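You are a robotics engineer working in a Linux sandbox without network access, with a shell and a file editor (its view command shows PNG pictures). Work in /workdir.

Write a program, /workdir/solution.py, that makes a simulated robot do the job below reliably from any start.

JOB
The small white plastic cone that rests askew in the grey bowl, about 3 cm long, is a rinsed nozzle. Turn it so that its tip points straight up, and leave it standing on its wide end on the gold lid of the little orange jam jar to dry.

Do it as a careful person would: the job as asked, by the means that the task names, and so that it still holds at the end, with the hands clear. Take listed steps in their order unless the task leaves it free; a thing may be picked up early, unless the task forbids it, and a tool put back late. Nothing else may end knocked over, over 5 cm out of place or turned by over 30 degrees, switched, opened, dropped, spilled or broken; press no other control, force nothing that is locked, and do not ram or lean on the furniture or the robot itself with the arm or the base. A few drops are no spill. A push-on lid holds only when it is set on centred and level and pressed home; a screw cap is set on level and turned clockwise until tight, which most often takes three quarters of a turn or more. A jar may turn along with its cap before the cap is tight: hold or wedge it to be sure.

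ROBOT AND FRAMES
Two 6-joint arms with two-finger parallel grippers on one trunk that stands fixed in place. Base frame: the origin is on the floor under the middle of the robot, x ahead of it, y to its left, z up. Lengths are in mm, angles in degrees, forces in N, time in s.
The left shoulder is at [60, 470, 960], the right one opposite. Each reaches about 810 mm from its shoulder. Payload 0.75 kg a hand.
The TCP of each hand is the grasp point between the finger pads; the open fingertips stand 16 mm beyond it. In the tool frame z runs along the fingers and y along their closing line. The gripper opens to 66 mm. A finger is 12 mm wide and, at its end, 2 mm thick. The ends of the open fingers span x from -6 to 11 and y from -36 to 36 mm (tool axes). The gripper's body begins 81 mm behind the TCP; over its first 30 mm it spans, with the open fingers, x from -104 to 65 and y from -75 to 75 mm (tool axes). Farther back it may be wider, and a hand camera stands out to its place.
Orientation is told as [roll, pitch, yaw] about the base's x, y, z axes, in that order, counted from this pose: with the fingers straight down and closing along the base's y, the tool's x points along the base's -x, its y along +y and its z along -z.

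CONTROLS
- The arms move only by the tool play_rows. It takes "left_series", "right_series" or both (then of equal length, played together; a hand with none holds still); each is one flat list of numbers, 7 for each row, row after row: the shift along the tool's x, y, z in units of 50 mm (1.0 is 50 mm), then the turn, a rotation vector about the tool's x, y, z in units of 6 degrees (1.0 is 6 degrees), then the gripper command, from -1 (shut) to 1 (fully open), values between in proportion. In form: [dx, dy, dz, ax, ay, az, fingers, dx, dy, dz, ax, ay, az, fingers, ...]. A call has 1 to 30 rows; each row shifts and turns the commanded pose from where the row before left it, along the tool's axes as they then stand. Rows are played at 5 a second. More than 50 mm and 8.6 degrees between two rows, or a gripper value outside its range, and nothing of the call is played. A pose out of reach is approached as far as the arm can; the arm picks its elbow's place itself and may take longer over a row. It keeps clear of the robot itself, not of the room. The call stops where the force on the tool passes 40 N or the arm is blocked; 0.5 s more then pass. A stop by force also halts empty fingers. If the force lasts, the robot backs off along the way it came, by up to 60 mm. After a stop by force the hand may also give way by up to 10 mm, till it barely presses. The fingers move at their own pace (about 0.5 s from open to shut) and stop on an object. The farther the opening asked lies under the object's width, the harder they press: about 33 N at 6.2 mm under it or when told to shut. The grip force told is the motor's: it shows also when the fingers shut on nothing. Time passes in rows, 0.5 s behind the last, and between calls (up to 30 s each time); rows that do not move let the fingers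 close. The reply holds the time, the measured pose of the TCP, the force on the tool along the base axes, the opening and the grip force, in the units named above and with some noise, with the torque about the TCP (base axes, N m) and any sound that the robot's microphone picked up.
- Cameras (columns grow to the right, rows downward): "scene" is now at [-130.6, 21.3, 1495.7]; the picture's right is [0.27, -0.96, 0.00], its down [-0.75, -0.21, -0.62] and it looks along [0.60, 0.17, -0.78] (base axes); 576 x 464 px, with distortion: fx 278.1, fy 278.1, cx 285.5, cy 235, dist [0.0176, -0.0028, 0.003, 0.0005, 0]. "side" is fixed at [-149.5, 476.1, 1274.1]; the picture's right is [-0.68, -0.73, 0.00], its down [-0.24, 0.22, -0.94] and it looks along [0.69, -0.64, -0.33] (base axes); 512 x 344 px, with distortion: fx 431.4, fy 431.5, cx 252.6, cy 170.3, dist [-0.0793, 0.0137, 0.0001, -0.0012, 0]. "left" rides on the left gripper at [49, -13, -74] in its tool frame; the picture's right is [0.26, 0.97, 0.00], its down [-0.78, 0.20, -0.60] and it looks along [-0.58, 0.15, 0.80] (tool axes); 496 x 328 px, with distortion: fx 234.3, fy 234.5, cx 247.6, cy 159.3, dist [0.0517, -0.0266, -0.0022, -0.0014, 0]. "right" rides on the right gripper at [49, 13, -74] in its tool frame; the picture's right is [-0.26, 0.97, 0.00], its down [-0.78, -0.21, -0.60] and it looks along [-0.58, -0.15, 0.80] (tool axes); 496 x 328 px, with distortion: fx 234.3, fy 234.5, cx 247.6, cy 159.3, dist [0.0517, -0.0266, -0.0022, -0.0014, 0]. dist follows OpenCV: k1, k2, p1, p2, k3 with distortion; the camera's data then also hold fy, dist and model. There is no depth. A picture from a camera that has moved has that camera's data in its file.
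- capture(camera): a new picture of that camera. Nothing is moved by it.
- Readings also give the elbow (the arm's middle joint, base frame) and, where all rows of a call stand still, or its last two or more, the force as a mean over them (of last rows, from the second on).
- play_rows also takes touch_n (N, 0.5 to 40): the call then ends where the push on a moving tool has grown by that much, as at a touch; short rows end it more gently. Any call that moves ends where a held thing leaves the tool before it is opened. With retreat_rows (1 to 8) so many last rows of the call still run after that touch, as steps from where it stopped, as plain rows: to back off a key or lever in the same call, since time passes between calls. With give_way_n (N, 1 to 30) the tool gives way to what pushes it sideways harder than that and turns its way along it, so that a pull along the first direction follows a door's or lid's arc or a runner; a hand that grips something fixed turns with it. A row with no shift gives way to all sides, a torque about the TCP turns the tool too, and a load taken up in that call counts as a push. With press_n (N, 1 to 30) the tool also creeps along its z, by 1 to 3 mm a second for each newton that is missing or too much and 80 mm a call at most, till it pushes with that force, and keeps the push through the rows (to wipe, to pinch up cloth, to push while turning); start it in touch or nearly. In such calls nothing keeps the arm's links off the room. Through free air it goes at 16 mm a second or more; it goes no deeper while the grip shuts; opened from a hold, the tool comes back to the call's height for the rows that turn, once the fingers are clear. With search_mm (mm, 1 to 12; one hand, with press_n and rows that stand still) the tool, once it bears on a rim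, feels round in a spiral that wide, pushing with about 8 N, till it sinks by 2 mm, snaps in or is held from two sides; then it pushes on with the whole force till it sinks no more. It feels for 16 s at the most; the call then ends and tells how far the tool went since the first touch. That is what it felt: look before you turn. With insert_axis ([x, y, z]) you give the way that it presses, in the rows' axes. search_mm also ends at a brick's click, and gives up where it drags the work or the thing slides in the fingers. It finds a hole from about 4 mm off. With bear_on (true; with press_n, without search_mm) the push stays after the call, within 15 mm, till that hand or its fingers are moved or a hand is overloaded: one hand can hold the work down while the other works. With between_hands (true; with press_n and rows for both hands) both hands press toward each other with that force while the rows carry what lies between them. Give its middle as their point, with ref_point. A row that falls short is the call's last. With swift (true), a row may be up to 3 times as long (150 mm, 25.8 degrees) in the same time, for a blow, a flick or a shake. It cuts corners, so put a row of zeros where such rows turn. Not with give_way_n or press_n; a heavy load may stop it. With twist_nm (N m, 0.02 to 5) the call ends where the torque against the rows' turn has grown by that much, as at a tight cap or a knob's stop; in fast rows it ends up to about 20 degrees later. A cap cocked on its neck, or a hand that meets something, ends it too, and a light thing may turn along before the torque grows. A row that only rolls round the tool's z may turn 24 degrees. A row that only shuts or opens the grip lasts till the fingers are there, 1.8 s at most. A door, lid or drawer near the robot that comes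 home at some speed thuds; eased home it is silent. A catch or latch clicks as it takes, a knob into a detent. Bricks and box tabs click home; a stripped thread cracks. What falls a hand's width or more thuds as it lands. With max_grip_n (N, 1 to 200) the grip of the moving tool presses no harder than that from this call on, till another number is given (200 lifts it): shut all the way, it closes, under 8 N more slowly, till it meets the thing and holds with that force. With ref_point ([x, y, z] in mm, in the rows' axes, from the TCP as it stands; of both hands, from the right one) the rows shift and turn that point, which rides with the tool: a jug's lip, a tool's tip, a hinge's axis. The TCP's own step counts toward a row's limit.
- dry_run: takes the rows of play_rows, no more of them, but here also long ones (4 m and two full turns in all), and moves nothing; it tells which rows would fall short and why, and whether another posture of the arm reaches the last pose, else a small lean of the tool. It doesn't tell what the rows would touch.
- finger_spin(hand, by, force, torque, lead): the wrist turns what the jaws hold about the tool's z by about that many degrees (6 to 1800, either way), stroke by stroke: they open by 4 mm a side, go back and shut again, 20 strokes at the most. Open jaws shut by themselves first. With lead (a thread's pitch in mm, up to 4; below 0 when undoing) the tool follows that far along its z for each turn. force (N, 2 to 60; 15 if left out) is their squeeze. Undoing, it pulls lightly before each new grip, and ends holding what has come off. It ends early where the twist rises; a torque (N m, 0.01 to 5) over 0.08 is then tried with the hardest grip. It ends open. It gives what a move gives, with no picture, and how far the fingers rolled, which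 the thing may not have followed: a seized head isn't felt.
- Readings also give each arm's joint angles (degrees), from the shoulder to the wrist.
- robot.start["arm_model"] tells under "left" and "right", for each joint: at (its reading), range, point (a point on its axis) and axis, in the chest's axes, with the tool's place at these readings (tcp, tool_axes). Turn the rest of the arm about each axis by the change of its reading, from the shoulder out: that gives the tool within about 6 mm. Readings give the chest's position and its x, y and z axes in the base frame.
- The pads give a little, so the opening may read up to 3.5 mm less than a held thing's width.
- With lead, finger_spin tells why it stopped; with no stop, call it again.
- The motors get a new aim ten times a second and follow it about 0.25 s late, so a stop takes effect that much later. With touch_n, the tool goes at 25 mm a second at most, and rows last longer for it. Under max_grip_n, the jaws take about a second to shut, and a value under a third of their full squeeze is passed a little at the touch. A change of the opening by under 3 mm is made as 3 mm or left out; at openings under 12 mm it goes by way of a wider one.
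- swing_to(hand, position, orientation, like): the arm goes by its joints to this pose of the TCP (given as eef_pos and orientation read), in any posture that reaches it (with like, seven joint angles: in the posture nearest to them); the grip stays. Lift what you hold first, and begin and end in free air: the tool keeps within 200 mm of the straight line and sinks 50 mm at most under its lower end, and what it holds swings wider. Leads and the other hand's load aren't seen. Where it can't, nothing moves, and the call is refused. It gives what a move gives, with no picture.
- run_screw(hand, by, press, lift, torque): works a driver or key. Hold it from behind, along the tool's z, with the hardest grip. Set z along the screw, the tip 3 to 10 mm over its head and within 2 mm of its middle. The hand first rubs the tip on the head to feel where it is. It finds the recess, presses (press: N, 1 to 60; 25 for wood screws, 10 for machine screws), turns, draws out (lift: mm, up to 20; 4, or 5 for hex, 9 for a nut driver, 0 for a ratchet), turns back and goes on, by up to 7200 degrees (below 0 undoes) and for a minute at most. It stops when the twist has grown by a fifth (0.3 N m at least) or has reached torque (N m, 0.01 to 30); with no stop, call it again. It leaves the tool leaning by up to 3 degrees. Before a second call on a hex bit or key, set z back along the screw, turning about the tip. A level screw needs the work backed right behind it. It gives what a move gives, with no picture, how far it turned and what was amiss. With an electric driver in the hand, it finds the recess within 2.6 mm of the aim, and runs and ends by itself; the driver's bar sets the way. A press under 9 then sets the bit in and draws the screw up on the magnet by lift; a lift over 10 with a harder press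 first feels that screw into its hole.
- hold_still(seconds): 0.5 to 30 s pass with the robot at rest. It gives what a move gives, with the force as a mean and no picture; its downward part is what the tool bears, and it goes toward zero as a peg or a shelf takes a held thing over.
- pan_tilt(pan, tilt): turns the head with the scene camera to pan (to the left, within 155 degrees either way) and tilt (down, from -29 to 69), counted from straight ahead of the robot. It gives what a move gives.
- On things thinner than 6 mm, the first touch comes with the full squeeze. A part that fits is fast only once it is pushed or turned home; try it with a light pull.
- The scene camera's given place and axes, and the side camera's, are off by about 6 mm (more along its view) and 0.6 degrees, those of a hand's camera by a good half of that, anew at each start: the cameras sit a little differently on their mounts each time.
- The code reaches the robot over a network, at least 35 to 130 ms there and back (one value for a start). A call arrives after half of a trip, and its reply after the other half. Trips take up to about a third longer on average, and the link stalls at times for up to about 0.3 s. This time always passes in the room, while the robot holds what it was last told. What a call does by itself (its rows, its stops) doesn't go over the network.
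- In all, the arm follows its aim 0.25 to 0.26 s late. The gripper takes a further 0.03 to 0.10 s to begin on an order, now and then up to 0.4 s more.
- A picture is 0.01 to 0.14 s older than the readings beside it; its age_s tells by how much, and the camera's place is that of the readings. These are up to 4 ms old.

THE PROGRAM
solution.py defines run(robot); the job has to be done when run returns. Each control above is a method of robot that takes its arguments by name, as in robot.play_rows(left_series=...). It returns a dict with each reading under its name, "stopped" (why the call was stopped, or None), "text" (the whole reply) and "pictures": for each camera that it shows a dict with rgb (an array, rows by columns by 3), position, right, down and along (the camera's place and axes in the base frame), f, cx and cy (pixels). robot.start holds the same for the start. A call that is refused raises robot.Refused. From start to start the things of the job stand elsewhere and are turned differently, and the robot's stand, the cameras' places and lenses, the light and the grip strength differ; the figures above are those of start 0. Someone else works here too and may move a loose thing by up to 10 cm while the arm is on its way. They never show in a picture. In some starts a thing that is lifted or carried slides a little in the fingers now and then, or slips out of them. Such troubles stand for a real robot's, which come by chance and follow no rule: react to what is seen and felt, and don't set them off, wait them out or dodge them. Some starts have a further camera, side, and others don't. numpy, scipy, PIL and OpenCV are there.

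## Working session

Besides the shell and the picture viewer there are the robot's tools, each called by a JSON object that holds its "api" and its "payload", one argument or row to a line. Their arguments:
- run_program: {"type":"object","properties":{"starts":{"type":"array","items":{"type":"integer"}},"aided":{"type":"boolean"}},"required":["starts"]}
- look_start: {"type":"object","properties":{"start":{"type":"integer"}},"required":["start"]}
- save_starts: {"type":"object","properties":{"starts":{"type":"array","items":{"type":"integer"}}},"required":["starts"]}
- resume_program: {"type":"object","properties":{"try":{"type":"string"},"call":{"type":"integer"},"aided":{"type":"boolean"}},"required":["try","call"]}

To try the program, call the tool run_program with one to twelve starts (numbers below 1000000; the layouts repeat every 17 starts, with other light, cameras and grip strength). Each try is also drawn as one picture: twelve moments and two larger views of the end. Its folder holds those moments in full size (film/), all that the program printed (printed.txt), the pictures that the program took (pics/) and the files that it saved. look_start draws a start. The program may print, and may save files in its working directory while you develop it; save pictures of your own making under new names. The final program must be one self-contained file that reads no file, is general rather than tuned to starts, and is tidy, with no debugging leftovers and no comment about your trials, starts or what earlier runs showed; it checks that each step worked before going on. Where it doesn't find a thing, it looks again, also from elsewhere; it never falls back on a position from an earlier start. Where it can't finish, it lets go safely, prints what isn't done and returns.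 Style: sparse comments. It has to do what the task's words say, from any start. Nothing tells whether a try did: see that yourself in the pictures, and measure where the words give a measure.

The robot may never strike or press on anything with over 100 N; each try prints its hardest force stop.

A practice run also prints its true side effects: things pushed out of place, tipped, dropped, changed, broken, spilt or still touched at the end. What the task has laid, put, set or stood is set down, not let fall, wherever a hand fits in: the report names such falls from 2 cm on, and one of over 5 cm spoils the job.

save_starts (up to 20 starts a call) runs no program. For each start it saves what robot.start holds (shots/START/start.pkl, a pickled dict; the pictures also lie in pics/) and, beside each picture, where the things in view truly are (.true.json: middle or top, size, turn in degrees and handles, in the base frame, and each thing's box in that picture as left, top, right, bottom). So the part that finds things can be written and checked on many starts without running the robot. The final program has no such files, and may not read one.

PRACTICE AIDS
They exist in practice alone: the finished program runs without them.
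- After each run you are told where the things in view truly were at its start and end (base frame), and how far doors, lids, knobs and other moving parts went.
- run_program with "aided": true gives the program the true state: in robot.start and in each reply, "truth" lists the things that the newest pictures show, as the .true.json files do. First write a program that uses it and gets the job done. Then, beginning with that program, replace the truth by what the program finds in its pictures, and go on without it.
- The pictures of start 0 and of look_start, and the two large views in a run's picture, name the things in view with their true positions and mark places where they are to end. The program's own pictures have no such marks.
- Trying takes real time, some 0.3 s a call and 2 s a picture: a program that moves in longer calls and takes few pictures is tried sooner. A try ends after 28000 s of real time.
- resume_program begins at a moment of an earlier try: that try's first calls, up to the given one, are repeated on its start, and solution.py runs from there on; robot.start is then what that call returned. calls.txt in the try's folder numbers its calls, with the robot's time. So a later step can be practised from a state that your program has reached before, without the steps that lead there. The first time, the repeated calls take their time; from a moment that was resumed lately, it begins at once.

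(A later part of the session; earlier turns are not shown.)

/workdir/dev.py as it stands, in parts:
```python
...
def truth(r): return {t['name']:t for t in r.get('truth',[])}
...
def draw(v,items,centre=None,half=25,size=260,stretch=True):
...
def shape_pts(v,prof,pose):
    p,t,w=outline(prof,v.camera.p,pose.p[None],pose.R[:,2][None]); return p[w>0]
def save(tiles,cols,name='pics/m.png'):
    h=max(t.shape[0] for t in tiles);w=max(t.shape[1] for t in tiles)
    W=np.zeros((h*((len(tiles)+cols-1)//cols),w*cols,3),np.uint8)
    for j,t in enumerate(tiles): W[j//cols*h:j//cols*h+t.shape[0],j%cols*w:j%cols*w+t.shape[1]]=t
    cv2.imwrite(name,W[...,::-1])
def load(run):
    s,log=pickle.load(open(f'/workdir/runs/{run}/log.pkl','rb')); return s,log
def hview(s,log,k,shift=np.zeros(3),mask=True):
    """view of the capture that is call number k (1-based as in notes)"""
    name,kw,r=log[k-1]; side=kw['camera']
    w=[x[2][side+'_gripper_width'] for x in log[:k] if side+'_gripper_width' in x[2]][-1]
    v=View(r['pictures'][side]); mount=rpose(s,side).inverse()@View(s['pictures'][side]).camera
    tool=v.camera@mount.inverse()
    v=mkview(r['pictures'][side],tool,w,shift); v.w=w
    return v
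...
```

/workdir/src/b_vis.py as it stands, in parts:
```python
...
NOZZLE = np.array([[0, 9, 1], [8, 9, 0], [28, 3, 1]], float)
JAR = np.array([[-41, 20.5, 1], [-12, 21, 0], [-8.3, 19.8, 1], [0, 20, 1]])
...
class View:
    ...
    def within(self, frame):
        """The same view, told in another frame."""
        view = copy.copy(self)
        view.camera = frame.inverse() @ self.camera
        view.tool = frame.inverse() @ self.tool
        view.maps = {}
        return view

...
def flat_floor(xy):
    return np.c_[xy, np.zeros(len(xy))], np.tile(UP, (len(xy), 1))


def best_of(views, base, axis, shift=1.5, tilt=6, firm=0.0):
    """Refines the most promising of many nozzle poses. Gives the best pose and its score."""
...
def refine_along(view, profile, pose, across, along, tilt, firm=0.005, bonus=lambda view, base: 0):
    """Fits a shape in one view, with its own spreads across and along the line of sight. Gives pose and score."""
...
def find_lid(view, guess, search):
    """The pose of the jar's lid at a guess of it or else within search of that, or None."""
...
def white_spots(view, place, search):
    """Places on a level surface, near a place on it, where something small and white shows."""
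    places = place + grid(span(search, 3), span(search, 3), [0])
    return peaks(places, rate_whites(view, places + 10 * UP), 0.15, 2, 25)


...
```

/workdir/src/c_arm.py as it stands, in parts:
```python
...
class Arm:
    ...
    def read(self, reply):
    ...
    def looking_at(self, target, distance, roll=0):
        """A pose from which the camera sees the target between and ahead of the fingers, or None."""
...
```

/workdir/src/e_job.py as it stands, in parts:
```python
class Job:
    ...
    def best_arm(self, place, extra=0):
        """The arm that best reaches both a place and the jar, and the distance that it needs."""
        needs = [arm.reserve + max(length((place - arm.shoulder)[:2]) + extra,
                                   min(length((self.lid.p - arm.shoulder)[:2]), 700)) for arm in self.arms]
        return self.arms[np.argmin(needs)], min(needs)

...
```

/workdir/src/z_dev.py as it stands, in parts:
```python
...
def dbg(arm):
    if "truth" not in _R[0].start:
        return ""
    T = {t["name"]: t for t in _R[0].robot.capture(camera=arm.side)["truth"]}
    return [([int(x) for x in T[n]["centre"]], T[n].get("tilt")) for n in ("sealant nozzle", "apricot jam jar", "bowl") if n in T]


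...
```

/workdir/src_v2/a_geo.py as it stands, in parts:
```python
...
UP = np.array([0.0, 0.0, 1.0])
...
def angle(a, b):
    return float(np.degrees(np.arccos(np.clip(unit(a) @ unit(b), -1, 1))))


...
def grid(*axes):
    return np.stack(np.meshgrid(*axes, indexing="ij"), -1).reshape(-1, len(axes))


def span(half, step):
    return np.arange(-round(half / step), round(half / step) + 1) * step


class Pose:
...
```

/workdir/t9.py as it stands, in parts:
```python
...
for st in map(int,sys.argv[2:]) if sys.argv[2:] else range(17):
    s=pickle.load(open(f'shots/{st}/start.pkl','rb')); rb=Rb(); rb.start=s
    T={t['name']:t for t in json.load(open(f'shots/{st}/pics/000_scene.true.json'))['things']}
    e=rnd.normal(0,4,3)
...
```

```bash
cd /workdir && grep "scene" runs/010_start39/notes.txt | head -8; cat > t21.py <<'E'
exec(open('dev.py').read())
class Rb: pass
tiles=[]
s,log=load('010_start39')
for k in (53,68):
    v=hview(s,log,k); T=truth(log[k-1][2]); c=np.array(T['sealant nozzle']['centre'],float)
    spot=white_spots(v,c-14*UP,24)[0]
    tiles.append(draw(v,[],spot+10*UP,28,300))
    up=best_of([v.within(Pose(spot))],*flat_floor(grid(span(16,2),span(16,2))))
    p,sc=refine_along(v,NOZZLE,Pose(spot)@up[0],1,6,2,0.002); print(k,up[1],sc,np.degrees(p.R[:,2]),p.p-spot)
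    tiles.append(draw(v,[(shape_pts(v,NOZZLE,p),(255,0,0))],spot+10*UP,28,300))
s,log=load('010_start38')
for k in (136,141,148,164):
    v=hview(s,log,k); T=truth(log[k-1][2]); c=np.array(T['apricot jam jar']['centre'],float)+21*UP
    lid=find_lid(v,Pose(c),30); print(k,lid and lid.p-c)
    lid=lid or Pose(c)
    tiles.append(draw(v,[(shape_pts(v,JAR,lid),(0,255,255))],lid.p-10*UP,34,300))
save(tiles,4)
# leans used for looking into the bowl
for st in range(17):
    s=pickle.load(open(f'shots/{st}/start.pkl','rb')); rb=Rb(); rb.start=s
    T={t['name']:t for t in json.load(open(f'shots/{st}/pics/000_scene.true.json'))['things']}
    b=np.array(T['bowl']['centre'])+[0,0,28.]; J=Job(rb); J.lid=Pose(np.array(T['apricot jam jar']['centre'])+[0,0,21.]); arm=J.best_arm(b,40)[0]
    print([round(angle(-arm.looking_at(b-28*UP,190,r).R[:,2],UP)) for r in (-38,38,0)],end=' ')
E
python t21.py
```

```text
[3] scene [array([456., -68., 908.])] [0.43, 0.23]
[3] scene [array([ 352., -124.,  893.])] [0.25, 0.16]
[32] scene [array([456., -68., 908.])] [0.47, 0.23]
[32] scene [array([ 352., -124.,  893.])] [0.26, 0.17]
[55] scene [array([456., -68., 908.])] [0.47, 0.24]
[55] scene [array([640., 252., 893.])] [0.16, 0.16]
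[57] scene [array([460., -68., 908.])] [0.47, 0.24]
[57] scene [array([648., 252., 893.])] [0.16, 0.15]
53 0.8056838049107239 0.8057036722282401 [-0.1 -0.2 57.3] [-2.   2.2  3.3]
68 0.7625971138164276 0.7628780417770398 [ 5.  -8.1 56.5] [ 1.4 -0.4 -7.7]
136 [15.8 -8.8  7.2]
141 [ 34.5 -16.9   5.9]
148 [ 31.  -13.6  10.5]
164 [16.3 -7.8  9.4]
[0, 0, 0] [0, 0, 0] [0, 0, 0] [5, 0, 0] [10, 5, 5] [10, 5, 5] [0, 0, 0] [0, 5, 0] [0, 0, 0] [0, 0, 0] [0, 0, 0] [0, 0, 0] [10, 5, 5] [15, 10, 10] [0, 0, 0] [0, 0, 0] [0, 0, 0] 
```

View /workdir/pics/m.png

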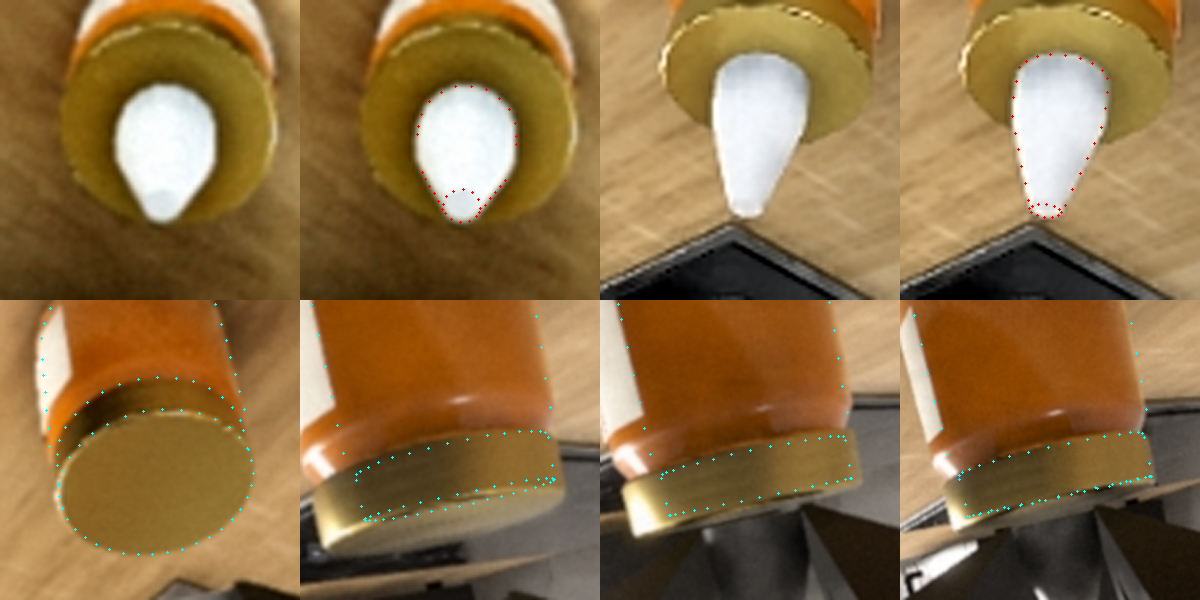

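```bash
cd /workdir && python - <<'E'
import json,glob
seen=set()
for st in (0,3,4,10):
    for f in glob.glob(f'shots/{st}/pics/*.true.json'):
        T={t['name']:t for t in json.load(open(f))['things']}
        for n,t in T.items():
            if n in ('dish rack','drip tray','bowl','kitchen tap','cutlery cup','microwave door') and (st,n) not in seen:
                seen.add((st,n)); print(st,n,t.get('centre'),t.get('size'),t.get('turn'))
E
python - <<'E'
exec(open('/workdir/dev.py').read())
s,log=load('010_start36')
for n,k,r in log:
    T=truth(r)
    if 'dish rack' in T: print(T['dish rack'],T.get('drip tray')); break
E
```

```text
0 bowl [460.0, 199.0, 880.0] [136.0, 133.0, 59.0] None
3 bowl [460.0, -89.0, 880.0] [136.0, 133.0, 59.0] None
4 bowl [360.0, 13.0, 880.0] [136.0, 133.0, 59.0] None
4 dish rack [703.0, 38.0, 988.0] [437.0, 349.0, 275.0] None
10 bowl [360.0, 256.0, 880.0] [136.0, 133.0, 59.0] None
10 kitchen tap [756.0, 513.0, 943.0] None None
10 dish rack [703.0, -12.0, 988.0] [437.0, 349.0, 275.0] None
10 cutlery cup [788.0, 100.0, 948.0] [157.0, 88.0, 93.0] None
{'name': 'dish rack', 'centre': [753.0, -12.0, 988.0], 'size': [437.0, 349.0, 275.0], 'yaw': -90.0, 'tilt': 0, 'foot_top_z': [850.0, 1126.0]} None
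```

```bash
cd /workdir && ls && cat build.sh && wc -l src/*.py && cat src/a_geo.py src/b_vis.py
```

```text
build.sh
dev.py
ed.py
geo.py
mont.py
pics
runs
shots
show.sh
solution.py
src
src_v1
src_v2
start0
t1.py
t10.py
t11.py
t12.py
t13.py
t14.py
t15.py
t16.py
t17.py
t18.py
t19.py
t2.py
t20.py
t21.py
t3.py
t4.py
t5.py
t6.py
t7.py
t8.py
t9.py
vis.py
#!/bin/bash
cd /workdir; cat src/[a-z]_*.py > solution.py; python -c "import ast;ast.parse(open('solution.py').read())"
   76 src/a_geo.py
  400 src/b_vis.py
  194 src/c_arm.py
  101 src/d_plan.py
  419 src/e_job.py
   75 src/z_dev.py
 1265 total
"""Takes the nozzle out of the bowl and stands it, tip up, on the lid of the jam jar."""
import copy
from functools import lru_cache

import cv2
import numpy as np
from scipy.optimize import least_squares
from scipy.spatial.transform import Rotation

UP = np.array([0.0, 0.0, 1.0])
TOOL_DOWN = np.diag([-1.0, 1.0, -1.0])


class Trouble(Exception):
    """A step did not work; the job starts over from a fresh look."""


def unit(v):
    v = np.asarray(v, float)
    return v / np.maximum(np.linalg.norm(v, axis=-1, keepdims=True), 1e-9)


def length(v):
    return float(np.linalg.norm(v))


def turn(rotvec):
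    return cv2.Rodrigues(np.asarray(rotvec, float))[0]


def swivel(heading, lean=0.0):
    """A turn by heading about z, of a frame whose z leans back by lean (degrees)."""
    return turn(np.radians(heading) * UP) @ turn([0, -np.radians(lean), 0])


def turn_of(matrix):
    return Rotation.from_matrix(matrix).as_rotvec()


def angle(a, b):
    return float(np.degrees(np.arccos(np.clip(unit(a) @ unit(b), -1, 1))))


def align(a, b):
    """The shortest turn that takes direction a to direction b."""
    return turn(unit(np.cross(a, b)) * np.radians(angle(a, b)))


def circle(n):
    a = np.arange(n) * 2 * np.pi / n
    return np.c_[np.cos(a), np.sin(a), np.zeros(n)]


def grid(*axes):
    return np.stack(np.meshgrid(*axes, indexing="ij"), -1).reshape(-1, len(axes))


def span(half, step):
    return np.arange(-round(half / step), round(half / step) + 1) * step


class Pose:
    def __init__(self, p=(0, 0, 0), R=np.eye(3)):
        self.p, self.R = np.array(p, float), np.array(R, float)

    def __call__(self, points):
        return np.asarray(points) @ self.R.T + self.p

    def __matmul__(self, other):
        return Pose(self(other.p), self.R @ other.R)

    def inverse(self):
        return Pose(-self.R.T @ self.p, self.R.T)

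    def shifted(self, by):
        return Pose(self.p + by, self.R)


# Sizes of the things (mm). Profiles give height, radius and whether an edge shows there.
COUNTER = 850.0
NOZZLE = np.array([[0, 9, 1], [8, 9, 0], [28, 3, 1]], float)
JAR = np.array([[-41, 20.5, 1], [-12, 21, 0], [-8.3, 19.8, 1], [0, 20, 1]])
BOWL_INSIDE = np.array([[-51, 0], [-51, 21], [-46, 38.5], [-39.5, 48], [-30, 55], [-16, 60], [0, 65]])
BOWL_OUTSIDE = np.array([[1, 66], [0, 69], [-35, 61], [-58, 35], [-58, 0]])
JAR_HEIGHT, RIM_HEIGHT, RIM_RADIUS = 43.0, 58.0, 65.0

# A finger in the tool frame, as sections: z, least x, greatest x, thickness.
FINGER = np.array([[16, -2, 8, 1.8], [0, -7.3, 11.2, 8.6], [-34, -20, 25, 24], [-45, -25, 28, 25], [-62, -25, 26, 25]])
# The rest of the left hand, as boxes: rail, camera, bracket and wrist.
BODY = np.array([[[-32, 32], [-76, 76], [-115, -70]], [[42, 66], [-28, 2], [-100, -64]],
                 [[-104, 0], [-28, 28], [-152, -100]], [[-35, 35], [-35, 35], [-240, -115]]])
PAD = np.array([3.0, 0.0, 13.5])
GRIP_HEIGHT = 6.5
OPENING = 28
GRIP_FORCE = 12
FAR, NEAR = 62, 26
SAFE_HEIGHT, CARRY_HEIGHT = 968, 944
CLEAR_DEPTH = 125
MOST_TILT = 25
LYING = 106.7


def sample(image, uv):
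    uv = np.asarray(uv, np.float32)
    flat = uv.reshape(-1, 2)
    flat = np.pad(flat, ((0, -len(flat) % 1024), (0, 0))).reshape(-1, 1024, 2)
    values = cv2.remap(image, flat, None, cv2.INTER_LINEAR, borderValue=np.nan)
    return values.ravel()[:uv.size // 2].reshape(uv.shape[:-1])


class View:
    """A picture with its camera. free is 1 where nothing of the hand hides the view."""

    def __init__(self, picture):
        axes = np.array([picture["right"], picture["down"], picture["along"]]).T
        self.camera = Pose(picture["position"], Rotation.from_matrix(axes).as_matrix())
        self.focal = np.array([picture["f"], picture.get("fy", picture["f"])])
        self.centre = np.array([picture["cx"], picture["cy"]])
        self.dist = np.array(picture.get("dist", np.zeros(5)), float)
        self.rgb = np.asarray(picture["rgb"], np.float32)
        smooth = cv2.GaussianBlur(self.rgb, (0, 0), 0.7)
        self.light = smooth.mean(2)
        self.grey = np.log(self.light + 8)
        red, green, blue = np.log(smooth + 10).transpose(2, 0, 1)
        self.yellow, self.red = green - blue, red - green
        self.free = np.ones_like(self.light)
        self.tool = None
        self.maps = {}

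    def within(self, frame):
        """The same view, told in another frame."""
        view = copy.copy(self)
        view.camera = frame.inverse() @ self.camera
        view.tool = frame.inverse() @ self.tool
        view.maps = {}
        return view

    def project(self, points):
        q = (np.asarray(points) - self.camera.p) @ self.camera.R
        z = np.maximum(q[..., 2], 1)
        x, y = q[..., 0] / z, q[..., 1] / z
        k1, k2, p1, p2, k3 = self.dist
        r = np.minimum(x * x + y * y, 2.2)
        return np.stack([x * k + 2 * p1 * x * y + p2 * (r + 2 * x * x),
                         y * k + p1 * (r + 2 * y * y) + 2 * p2 * x * y], -1) * self.focal + self.centre

    def at(self, image, points):
        """The image's values at points in space; nan where they are hidden or outside the picture."""
        return sample(np.where(self.free > 0, image, np.float32(np.nan)), self.project(points))

    def region(self, points, grow=0):
        mask = np.zeros(self.light.shape, np.uint8)
        hull = cv2.convexHull(np.clip(self.project(points), -2000, 2000).round().astype(np.int32))
        cv2.fillConvexPoly(mask, hull, 1)
        change = cv2.dilate if grow > 0 else cv2.erode
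        return change(mask, cv2.getStructuringElement(cv2.MORPH_ELLIPSE, (2 * abs(grow) + 1,) * 2)).astype(np.float32)

    def without(self, points, grow=3):
        """The same view with a convex thing masked."""
        view = copy.copy(self)
        view.free, view.maps = self.free * (1 - self.region(points, grow)), {}
        return view

    def edge_maps(self, coarse):
        """Strength (0 to 1) of sharp edges of either sign, one map for each of 12 directions, stacked."""
        if not self.maps:
            logs = np.log(self.rgb + 10)
            grey, yellow = np.log(self.rgb.mean(2) + 10), logs[..., :2].mean(2) - logs[..., 2]
            y, x = np.mgrid[-6:7, -6:7]
            maps = []
            for a in np.arange(12) * np.pi / 12:
                t, n = x * np.cos(a) + y * np.sin(a), y * np.cos(a) - x * np.sin(a)
                near, wide = (n * np.exp(-n * n / (2 * s * s) - t * t / 8) for s in (0.9, 2.2))
                kernel = near / np.sum(near * n) - 0.8 * wide / np.sum(wide * n)
                kernel /= kernel[n > 0].sum()
                maps.append(np.hypot(cv2.filter2D(grey, -1, kernel), 0.35 * cv2.filter2D(yellow, -1, kernel)))
            maps = np.array(maps)
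            floor = 3 * np.median(maps[:, self.free > 0]) + 0.01 if self.free.any() else 1
            maps = (maps - 0.5 * np.roll(maps, 6, 0)).clip(0) / (maps + floor) * self.free
            self.maps[False] = np.vstack(maps).astype(np.float32)
            self.maps[True] = cv2.blur(cv2.dilate(self.maps[False], np.ones((3, 3))), (3, 3))
        return self.maps[coarse]


def find_steps(view, uv, normal, reach):
    """Along each normal, the place where the picture steps most steeply from light to dark."""
    offsets = np.arange(-reach - 1, reach + 1.01, 0.5)
    profile = sample(view.light, uv[:, None] + offsets[:, None] * normal[:, None])
    fall = np.nan_to_num(profile[:, :-2] - profile[:, 2:])
    k, i = np.clip(fall.argmax(1), 1, fall.shape[1] - 2), np.arange(len(uv))
    a, b, c = fall[i, k - 1], fall[i, k], fall[i, k + 1]
    best = offsets[k + 1] + 0.25 * np.clip((a - c) / (a - 2 * b + c - 1e-6), -1, 1)
    return uv + best[:, None] * normal, (b > 4) & (np.nan_to_num(sample(view.free, uv)) > 0.99)


def fit_edges(view, model, x, spread, reaches):
    """Fits model(x) -> (points, tangents), light on its left, to the picture. Gives x and the count that fits."""
    first = np.array(x, float)
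    for reach in reaches:
        points, tangents = model(x)
        uv = view.project(points)
        t = unit(view.project(points + 0.1 * tangents) - uv)
        normal = np.c_[-t[:, 1], t[:, 0]]
        found, ok = find_steps(view, uv, normal, reach)

        def misfit(y):
            return np.r_[np.sum((view.project(model(y)[0]) - found) * normal, 1)[ok], 0.3 * (y - first) / spread]

        x = least_squares(misfit, x, loss="cauchy", f_scale=0.5, x_scale=spread, max_nfev=20).x
    return x, int(np.sum(np.abs(misfit(x)[:ok.sum()]) < 0.8))


def finger_corners(width, side):
    return np.array([[x, side * (width / 2 + y), z] for z, low, high, thick in FINGER
                     for x in (low, high) for y in (0, thick)])


def camera_shift(view, width):
    """How far a hand's camera sits from where it is said to, judged by the fingertips; None if they don't show."""
    edges = np.array([[[11.2, 8.6, 0], [7.9, 1.8, 16]], [[7.9, 0, 16], [-2, 0, 16]], [[-2, 0, 16], [-7.3, 1.35, 0]]])
    along = np.linspace(0.15, 0.85, 8)[:, None]
    points = np.vstack([(a + along * (b - a) + [0, width / 2, 0]) * [1, s, 1] for s in (-1, 1) for a, b in edges])
    tangents = np.vstack([np.tile(unit(a - b) * [s, 1, s], (8, 1)) for s in (-1, 1) for a, b in edges])
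    view = view.within(view.tool)
    view.free = np.ones_like(view.light)
    shifts = grid(span(9, 0.75), span(8, 0.75), span(12, 1.5))
    uv = view.project(points - shifts[:, None])
    t = unit(view.project(points + 0.1 * tangents) - view.project(points))
    normal = 1.8 * np.c_[-t[:, 1], t[:, 0]]
    score = np.nan_to_num(sample(view.grey, uv - normal) - sample(view.grey, uv + normal)).clip(-0.6, 0.6).mean(1)
    shift, count = fit_edges(view, lambda x: (points - x, tangents), shifts[score.argmax()], np.full(3, 5.0), (3, 2, 2))
    return shift if count >= 40 else None


def find_rim(view, guess, search):
    """The pose of the bowl's rim near a guess of it, or None."""
    ring = circle(120)

    def model(x):
        rim = Pose(guess.p + x[:3], turn([x[3], x[4], 0]) @ guess.R)
        return rim(ring * RIM_RADIUS), np.cross(UP, ring) @ rim.R.T

    points, outward = model(np.zeros(5))[0][::2], 1.5 * ring[::2] @ guess.R.T
    shifts = grid(span(search, 2), span(search, 2), span(min(search, 12), 3))
    step = view.at(view.grey, shifts[:, None] + points - outward) - view.at(view.grey, shifts[:, None] + points + outward)
    shift = shifts[np.nan_to_num(step).clip(-0.4, 0.4).sum(1).argmax()]
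    tilt = np.radians(3 if search > 20 else 0.5)
    x, count = fit_edges(view, model, np.r_[shift, 0, 0], np.array([20, 20, 20, tilt, tilt]), (5, 3, 2, 2))
    shown = np.isfinite(view.at(view.grey, model(x)[0])).sum()
    if count < max(25, 0.6 * shown):
        return None
    return Pose(guess.p + x[:3], turn([x[3], x[4], 0]) @ guess.R)


def outline(profile, eye, base, axis):
    """Edges that a turned shape shows to an eye, for many poses at once: points, tangents and weights."""
    along = np.sum((eye - base) * axis, 1, keepdims=True)
    across = eye - base - along * axis
    far = np.linalg.norm(across, axis=1, keepdims=True) + 1e-9
    frame = np.stack([across / far, np.cross(axis, across / far), axis], 1)
    heights, radii, edged = profile.T
    slopes = np.diff(radii) / np.diff(heights)
    h = heights[0] + (np.arange(8) + 0.5) / 8 * np.ptp(heights)
    r, slope = np.interp(h, heights, radii), slopes[np.searchsorted(heights, h) - 1]
    c = (r + slope * (along - h)) / far
    s = np.sqrt(np.clip(1 - c * c, 0, 1))
    parts = [(np.stack([r * c, side * r * s, h + 0 * c], -1), np.stack([slope * c, side * slope * s, 1 + 0 * c], -1),
              (s > 0.2) * np.ptp(heights) / 8) for side in (-1, 1)]
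    for k in np.flatnonzero(edged):
        ring = circle(int(8 + 1.4 * radii[k]))
        shown = far * ring[:, 0] > radii[k] + slopes[min(k, len(slopes) - 1)] * (along - heights[k])
        shown |= (k == 0) & (along < heights[0]) | (k == len(slopes)) & (along > heights[-1])
        each = np.ones((len(base), 1, 1))
        parts.append((each * (ring * radii[k] + heights[k] * UP), each * np.cross(UP, ring), shown * 3.0))
    points, tangents, weights = (np.concatenate(p, 1) for p in zip(*parts))
    return base[:, None] + points @ frame, tangents @ frame, weights


def outline_score(views, profile, base, axis, coarse=False):
    """How much of the shape's outline the views bear out, from 0 to 1, for each pose."""
    total = 0
    for view in views:
        points, tangents, weights = outline(profile, view.camera.p, base, axis)
        uv = view.project(points)
        t = view.project(points + 0.1 * tangents) - uv
        shown = np.nan_to_num(sample(view.free, uv))
        uv[..., 1] += np.round(np.arctan2(t[..., 1], t[..., 0]) * 12 / np.pi) % 12 * view.free.shape[0]
        found = np.nan_to_num(sample(view.edge_maps(coarse), uv)) * (shown > 0)
        total = total + np.sum(weights * (found + 0.15 * (1 - shown)), 1) / weights.sum(1)
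    return total / len(views)


def maximise(score, spread, rounds=9):
    """Cross-entropy search about zero; score(samples, coarse) rates many samples at once."""
    random = np.random.default_rng(0)
    mean, root = np.zeros(len(spread)), np.diag(spread)
    for i in range(rounds):
        samples = mean + random.standard_normal((260, len(spread))) @ root.T
        best = samples[np.argsort(-score(samples, i < 2))[:26]]
        root = np.linalg.cholesky(0.9 * np.cov(best.T) + 0.2 * root @ root.T + 1e-9 * np.eye(len(spread)))
        mean = best.mean(0)
    return mean, float(score(mean[None], False)[0])


def refine_nozzle(views, nozzle, shift, tilt, firm=0.0):
    """Fits the nozzle's pose (origin on the wide end, z to the tip) about a guess. Gives it and its score."""
    spread = np.r_[np.broadcast_to(shift, 3), np.radians(np.broadcast_to(tilt, 2))]

    def poses(x):
        axis = unit(np.c_[x[:, 3:], np.ones(len(x))]) @ nozzle.R.T
        return nozzle(x[:, :3] + 12 * UP) - 12 * axis, axis

    def score(x, coarse):
        return outline_score(views, NOZZLE, *poses(x), coarse) - firm * np.sum((x / spread) ** 2, 1)

    base, axis = poses(maximise(score, spread)[0][None])
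    return Pose(base[0], align(nozzle.R[:, 2], axis[0]) @ nozzle.R), float(outline_score(views, NOZZLE, base, axis)[0])


def bowl_floor(xy):
    """Points and normals of the bowl's inside under xy, in the frame of its rim."""
    r = np.linalg.norm(xy, axis=-1, keepdims=True)
    inner, outer = (np.interp(r + d, BOWL_INSIDE[:, 1], BOWL_INSIDE[:, 0]) for d in (-8, 8))
    normal = unit(np.concatenate([-unit(xy) * (outer - inner) / 16, np.ones_like(r)], -1))
    return np.concatenate([xy, (inner + outer) / 2], -1), normal


def flat_floor(xy):
    return np.c_[xy, np.zeros(len(xy))], np.tile(UP, (len(xy), 1))


def best_of(views, base, axis, shift=1.5, tilt=6, firm=0.0):
    """Refines the most promising of many nozzle poses. Gives the best pose and its score."""
    score, fits = outline_score(views, NOZZLE, base, axis, True), []
    for _ in range(3):
        k = score.argmax()
        fits.append(refine_nozzle(views, Pose(base[k], align(UP, axis[k])), shift, tilt, firm))
        score[(np.linalg.norm(base - base[k], axis=1) < 6) & (axis @ axis[k] > 0.85)] = -1
    return max(fits, key=lambda fit: fit[1])


def search_nozzle(views, floor, spots):
    """Tries the nozzle standing and lying on a floor at each spot. Gives the best pose and its score."""
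    headings = np.tile(circle(20)[:, :2], (len(spots[::2]), 1))
    middles = np.repeat(spots[::2], 20, 0)
    (wide, n0), (tip, n1) = floor(middles - 12 * headings), floor(middles + 15 * headings)
    lying = wide + 9 * n0, unit(tip + 3 * n1 - wide - 9 * n0)
    return max(best_of(views, *floor(spots)), best_of(views, *lying), key=lambda fit: fit[1])


def lean_of(held):
    return np.degrees(np.arctan2(-held.R[0, 2], -held.R[2, 2]))


def search_grip(view, held):
    """The nozzle's pose in the hand, which may have slid or turned from the given one, and its score."""
    view = view.within(view.tool)
    view.free = np.ones_like(view.free)
    lean, skew, x, z = grid(np.radians(span(42, 7)), np.radians(span(14, 7)), span(6, 1.5), span(9, 1.5)).T
    lean += np.radians(lean_of(held))
    axis = -np.c_[np.sin(lean) * np.cos(skew), np.sin(skew), np.cos(lean) * np.cos(skew)]
    base = held(GRIP_HEIGHT * UP) * [1, 0, 1] + np.c_[x, 0 * x, z] - GRIP_HEIGHT * axis
    kept = refine_nozzle([view], held, 1.2, 4, 0.004)
    found = best_of([view], base, axis, 1.2, 4, 0.004)
    return found if found[1] > kept[1] + 0.04 else kept


def mean_seen(values, least=0.3):
    """Mean over the last axis of what is not nan; nan where too little of it is seen."""
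    count = np.isfinite(values).sum(-1)
    return np.where(count >= least * values.shape[-1], np.nansum(values, -1) / np.maximum(count, 1), np.nan)


def rate_lids(view, places):
    """How well each place suits the jar's lid: a gold disc, with the orange jar below it."""
    toward = unit((view.camera.p - places) * [1, 1, 0])
    frame = np.stack([toward, np.cross(UP, toward), np.broadcast_to(UP, toward.shape)], 1)
    ring = circle(16)
    top = places[:, None] + np.vstack([ring * 17, ring[::2] * 9]) @ frame
    around = places[:, None] + ring[4:13] * 28 @ frame
    wall = places[:, None] + np.vstack([ring[[-3, -2, -1, 0, 1, 2, 3]] * 20 - UP * h for h in (13, 22, 32)]) @ frame
    gold = view.yellow - 1.3 * view.red
    lead = [mean_seen(view.at(m, top)) - mean_seen(view.at(m, around)) for m in (gold, view.yellow)]
    uneven = mean_seen(np.abs(view.at(gold, top) - mean_seen(view.at(gold, top))[:, None]))
    orange = np.sort(np.nan_to_num(view.at(view.red, wall), nan=-1))[:, -4] - mean_seen(view.at(view.red, top))
    return np.nan_to_num(np.minimum(*lead) - uneven + orange.clip(-0.15, 0.15), nan=-1)


def rate_bowls(view, places):
    """How well each place suits the bowl's rim: light and colourless inside, dark at the edge, wood beyond."""
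    ring = circle(24)
    inside = places[:, None] + np.vstack([ring * 56, ring[::2] * 40, ring[::4] * 20])
    edge = np.fmin(*(view.at(view.grey, places[:, None] + ring * r) for r in (67, 71)))
    step = mean_seen((view.at(view.grey, inside[:, :24]) - edge).clip(-0.3, 0.3), 0.8)
    warmth = view.yellow + view.red
    warm = view.at(warmth, inside)
    beyond = mean_seen(view.at(warmth, places[:, None] + ring * 100)) - mean_seen(warm)
    rough = mean_seen(np.abs(view.at(view.grey - cv2.GaussianBlur(view.grey, (0, 0), 2), inside[:, 24:])))
    uneven = mean_seen(np.abs(warm - mean_seen(warm)[:, None]))
    return np.nan_to_num(step + beyond.clip(-0.2, 0.2) - 2 * rough - uneven, nan=-1)


def refine_along(view, profile, pose, across, along, tilt, firm=0.005, bonus=lambda view, base: 0):
    """Fits a shape in one view, with its own spreads across and along the line of sight. Gives pose and score."""
    frame = align(UP, pose.p - view.camera.p)
    spread = np.r_[across, across, along, np.radians([tilt, tilt])]

    def poses(x):
        return pose.p + x[:, :3] @ frame.T, unit(np.c_[x[:, 3:], np.ones(len(x))]) @ pose.R.T

    def score(x, coarse):
        base, axis = poses(x)
        return outline_score([view], profile, base, axis, coarse) + bonus(view, base) - firm * np.sum((x / spread) ** 2, 1)

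    base, axis = poses(maximise(score, spread)[0][None])
    return Pose(base[0], align(pose.R[:, 2], axis[0]) @ pose.R), float(outline_score([view], profile, base, axis)[0])


def lid_seam(view, lids):
    """How clearly gold turns to orange at the lower edge of a lid at each place."""
    toward = view.camera.p - lids.mean(0)
    arc = circle(24)[np.arange(-4, 5)] @ swivel(np.degrees(np.arctan2(toward[1], toward[0]))).T * JAR[2, 1]
    above, below = (view.at(view.red, lids[:, None] + arc + (JAR[2, 0] + by) * UP) for by in (3, -3))
    return np.nan_to_num(below - above).clip(-0.25, 0.25).mean(1)


def find_lid(view, guess, search):
    """The pose of the jar's lid at a guess of it or else within search of that, or None."""
    places = guess.p + grid(span(search, 3), span(search, 3), [-4, 4, 12])
    fits = []
    for start in (guess.p, places[rate_lids(view, places).argmax()]):
        lid, _ = refine_along(view, JAR, Pose(start, guess.R), 3, 8, 1.2, 0.002, lid_seam)
        lid, score = refine_along(view, JAR, lid, 1, 3, 0.8, 0.002, lid_seam)
        fits.append((lid, score, lid_seam(view, lid.p[None])[0]))
    lid, score, seam = max(fits, key=lambda fit: fit[1] + fit[2])
    note("see lid", lid.p - guess.p, np.degrees(lid.R[:2, 2]), [round(float(x), 2) for f in fits for x in f[1:]])
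    return lid if score > 0.42 and seam > 0.06 else None


def rate_whites(view, places):
    """How well each place suits a small white thing on a darker or warmer surface."""
    white = 0.6 * view.grey - view.yellow - view.red
    around = np.sort(np.nan_to_num(view.at(white, places[:, None] + circle(16) * 25), nan=-9))
    return np.nan_to_num(view.at(white, places[:, None] + circle(4) * 3).mean(1) - around[:, -4], nan=-1) * (around[:, 6] > -9)


def white_spots(view, place, search):
    """Places on a level surface, near a place on it, where something small and white shows."""
    places = place + grid(span(search, 3), span(search, 3), [0])
    return peaks(places, rate_whites(view, places + 10 * UP), 0.15, 2, 25)


def find_loose(view, place, search):
    """The pose of the nozzle on a level surface near a place on it, or None."""
    for spot in white_spots(view, place, search):
        floor = Pose(spot)
        nozzle, _ = search_nozzle([view.within(floor)], flat_floor, grid(span(16, 2), span(16, 2)))
        nozzle, score = refine_along(view, NOZZLE, floor @ nozzle, 1, 6, 2, 0.002)
        note("loose", spot - place, rate_whites(view, spot[None] + 10 * UP)[0], nozzle.p - place, np.degrees(nozzle.R[:, 2]), score)
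        if score > 0.55:
            return nozzle
    return None


def peaks(places, ratings, least, count, apart=50):
    """The best rated places that lie apart from each other."""
    found, ratings = [], ratings.copy()
    while len(found) < count and ratings.max() > least:
        found.append(places[ratings.argmax()])
        ratings[np.linalg.norm(places - found[-1], axis=1) < apart] = -np.inf
    return found


def body_points(profile):
    return np.vstack([circle(16) * radius + height * UP for height, radius in profile[:, :2]])
```

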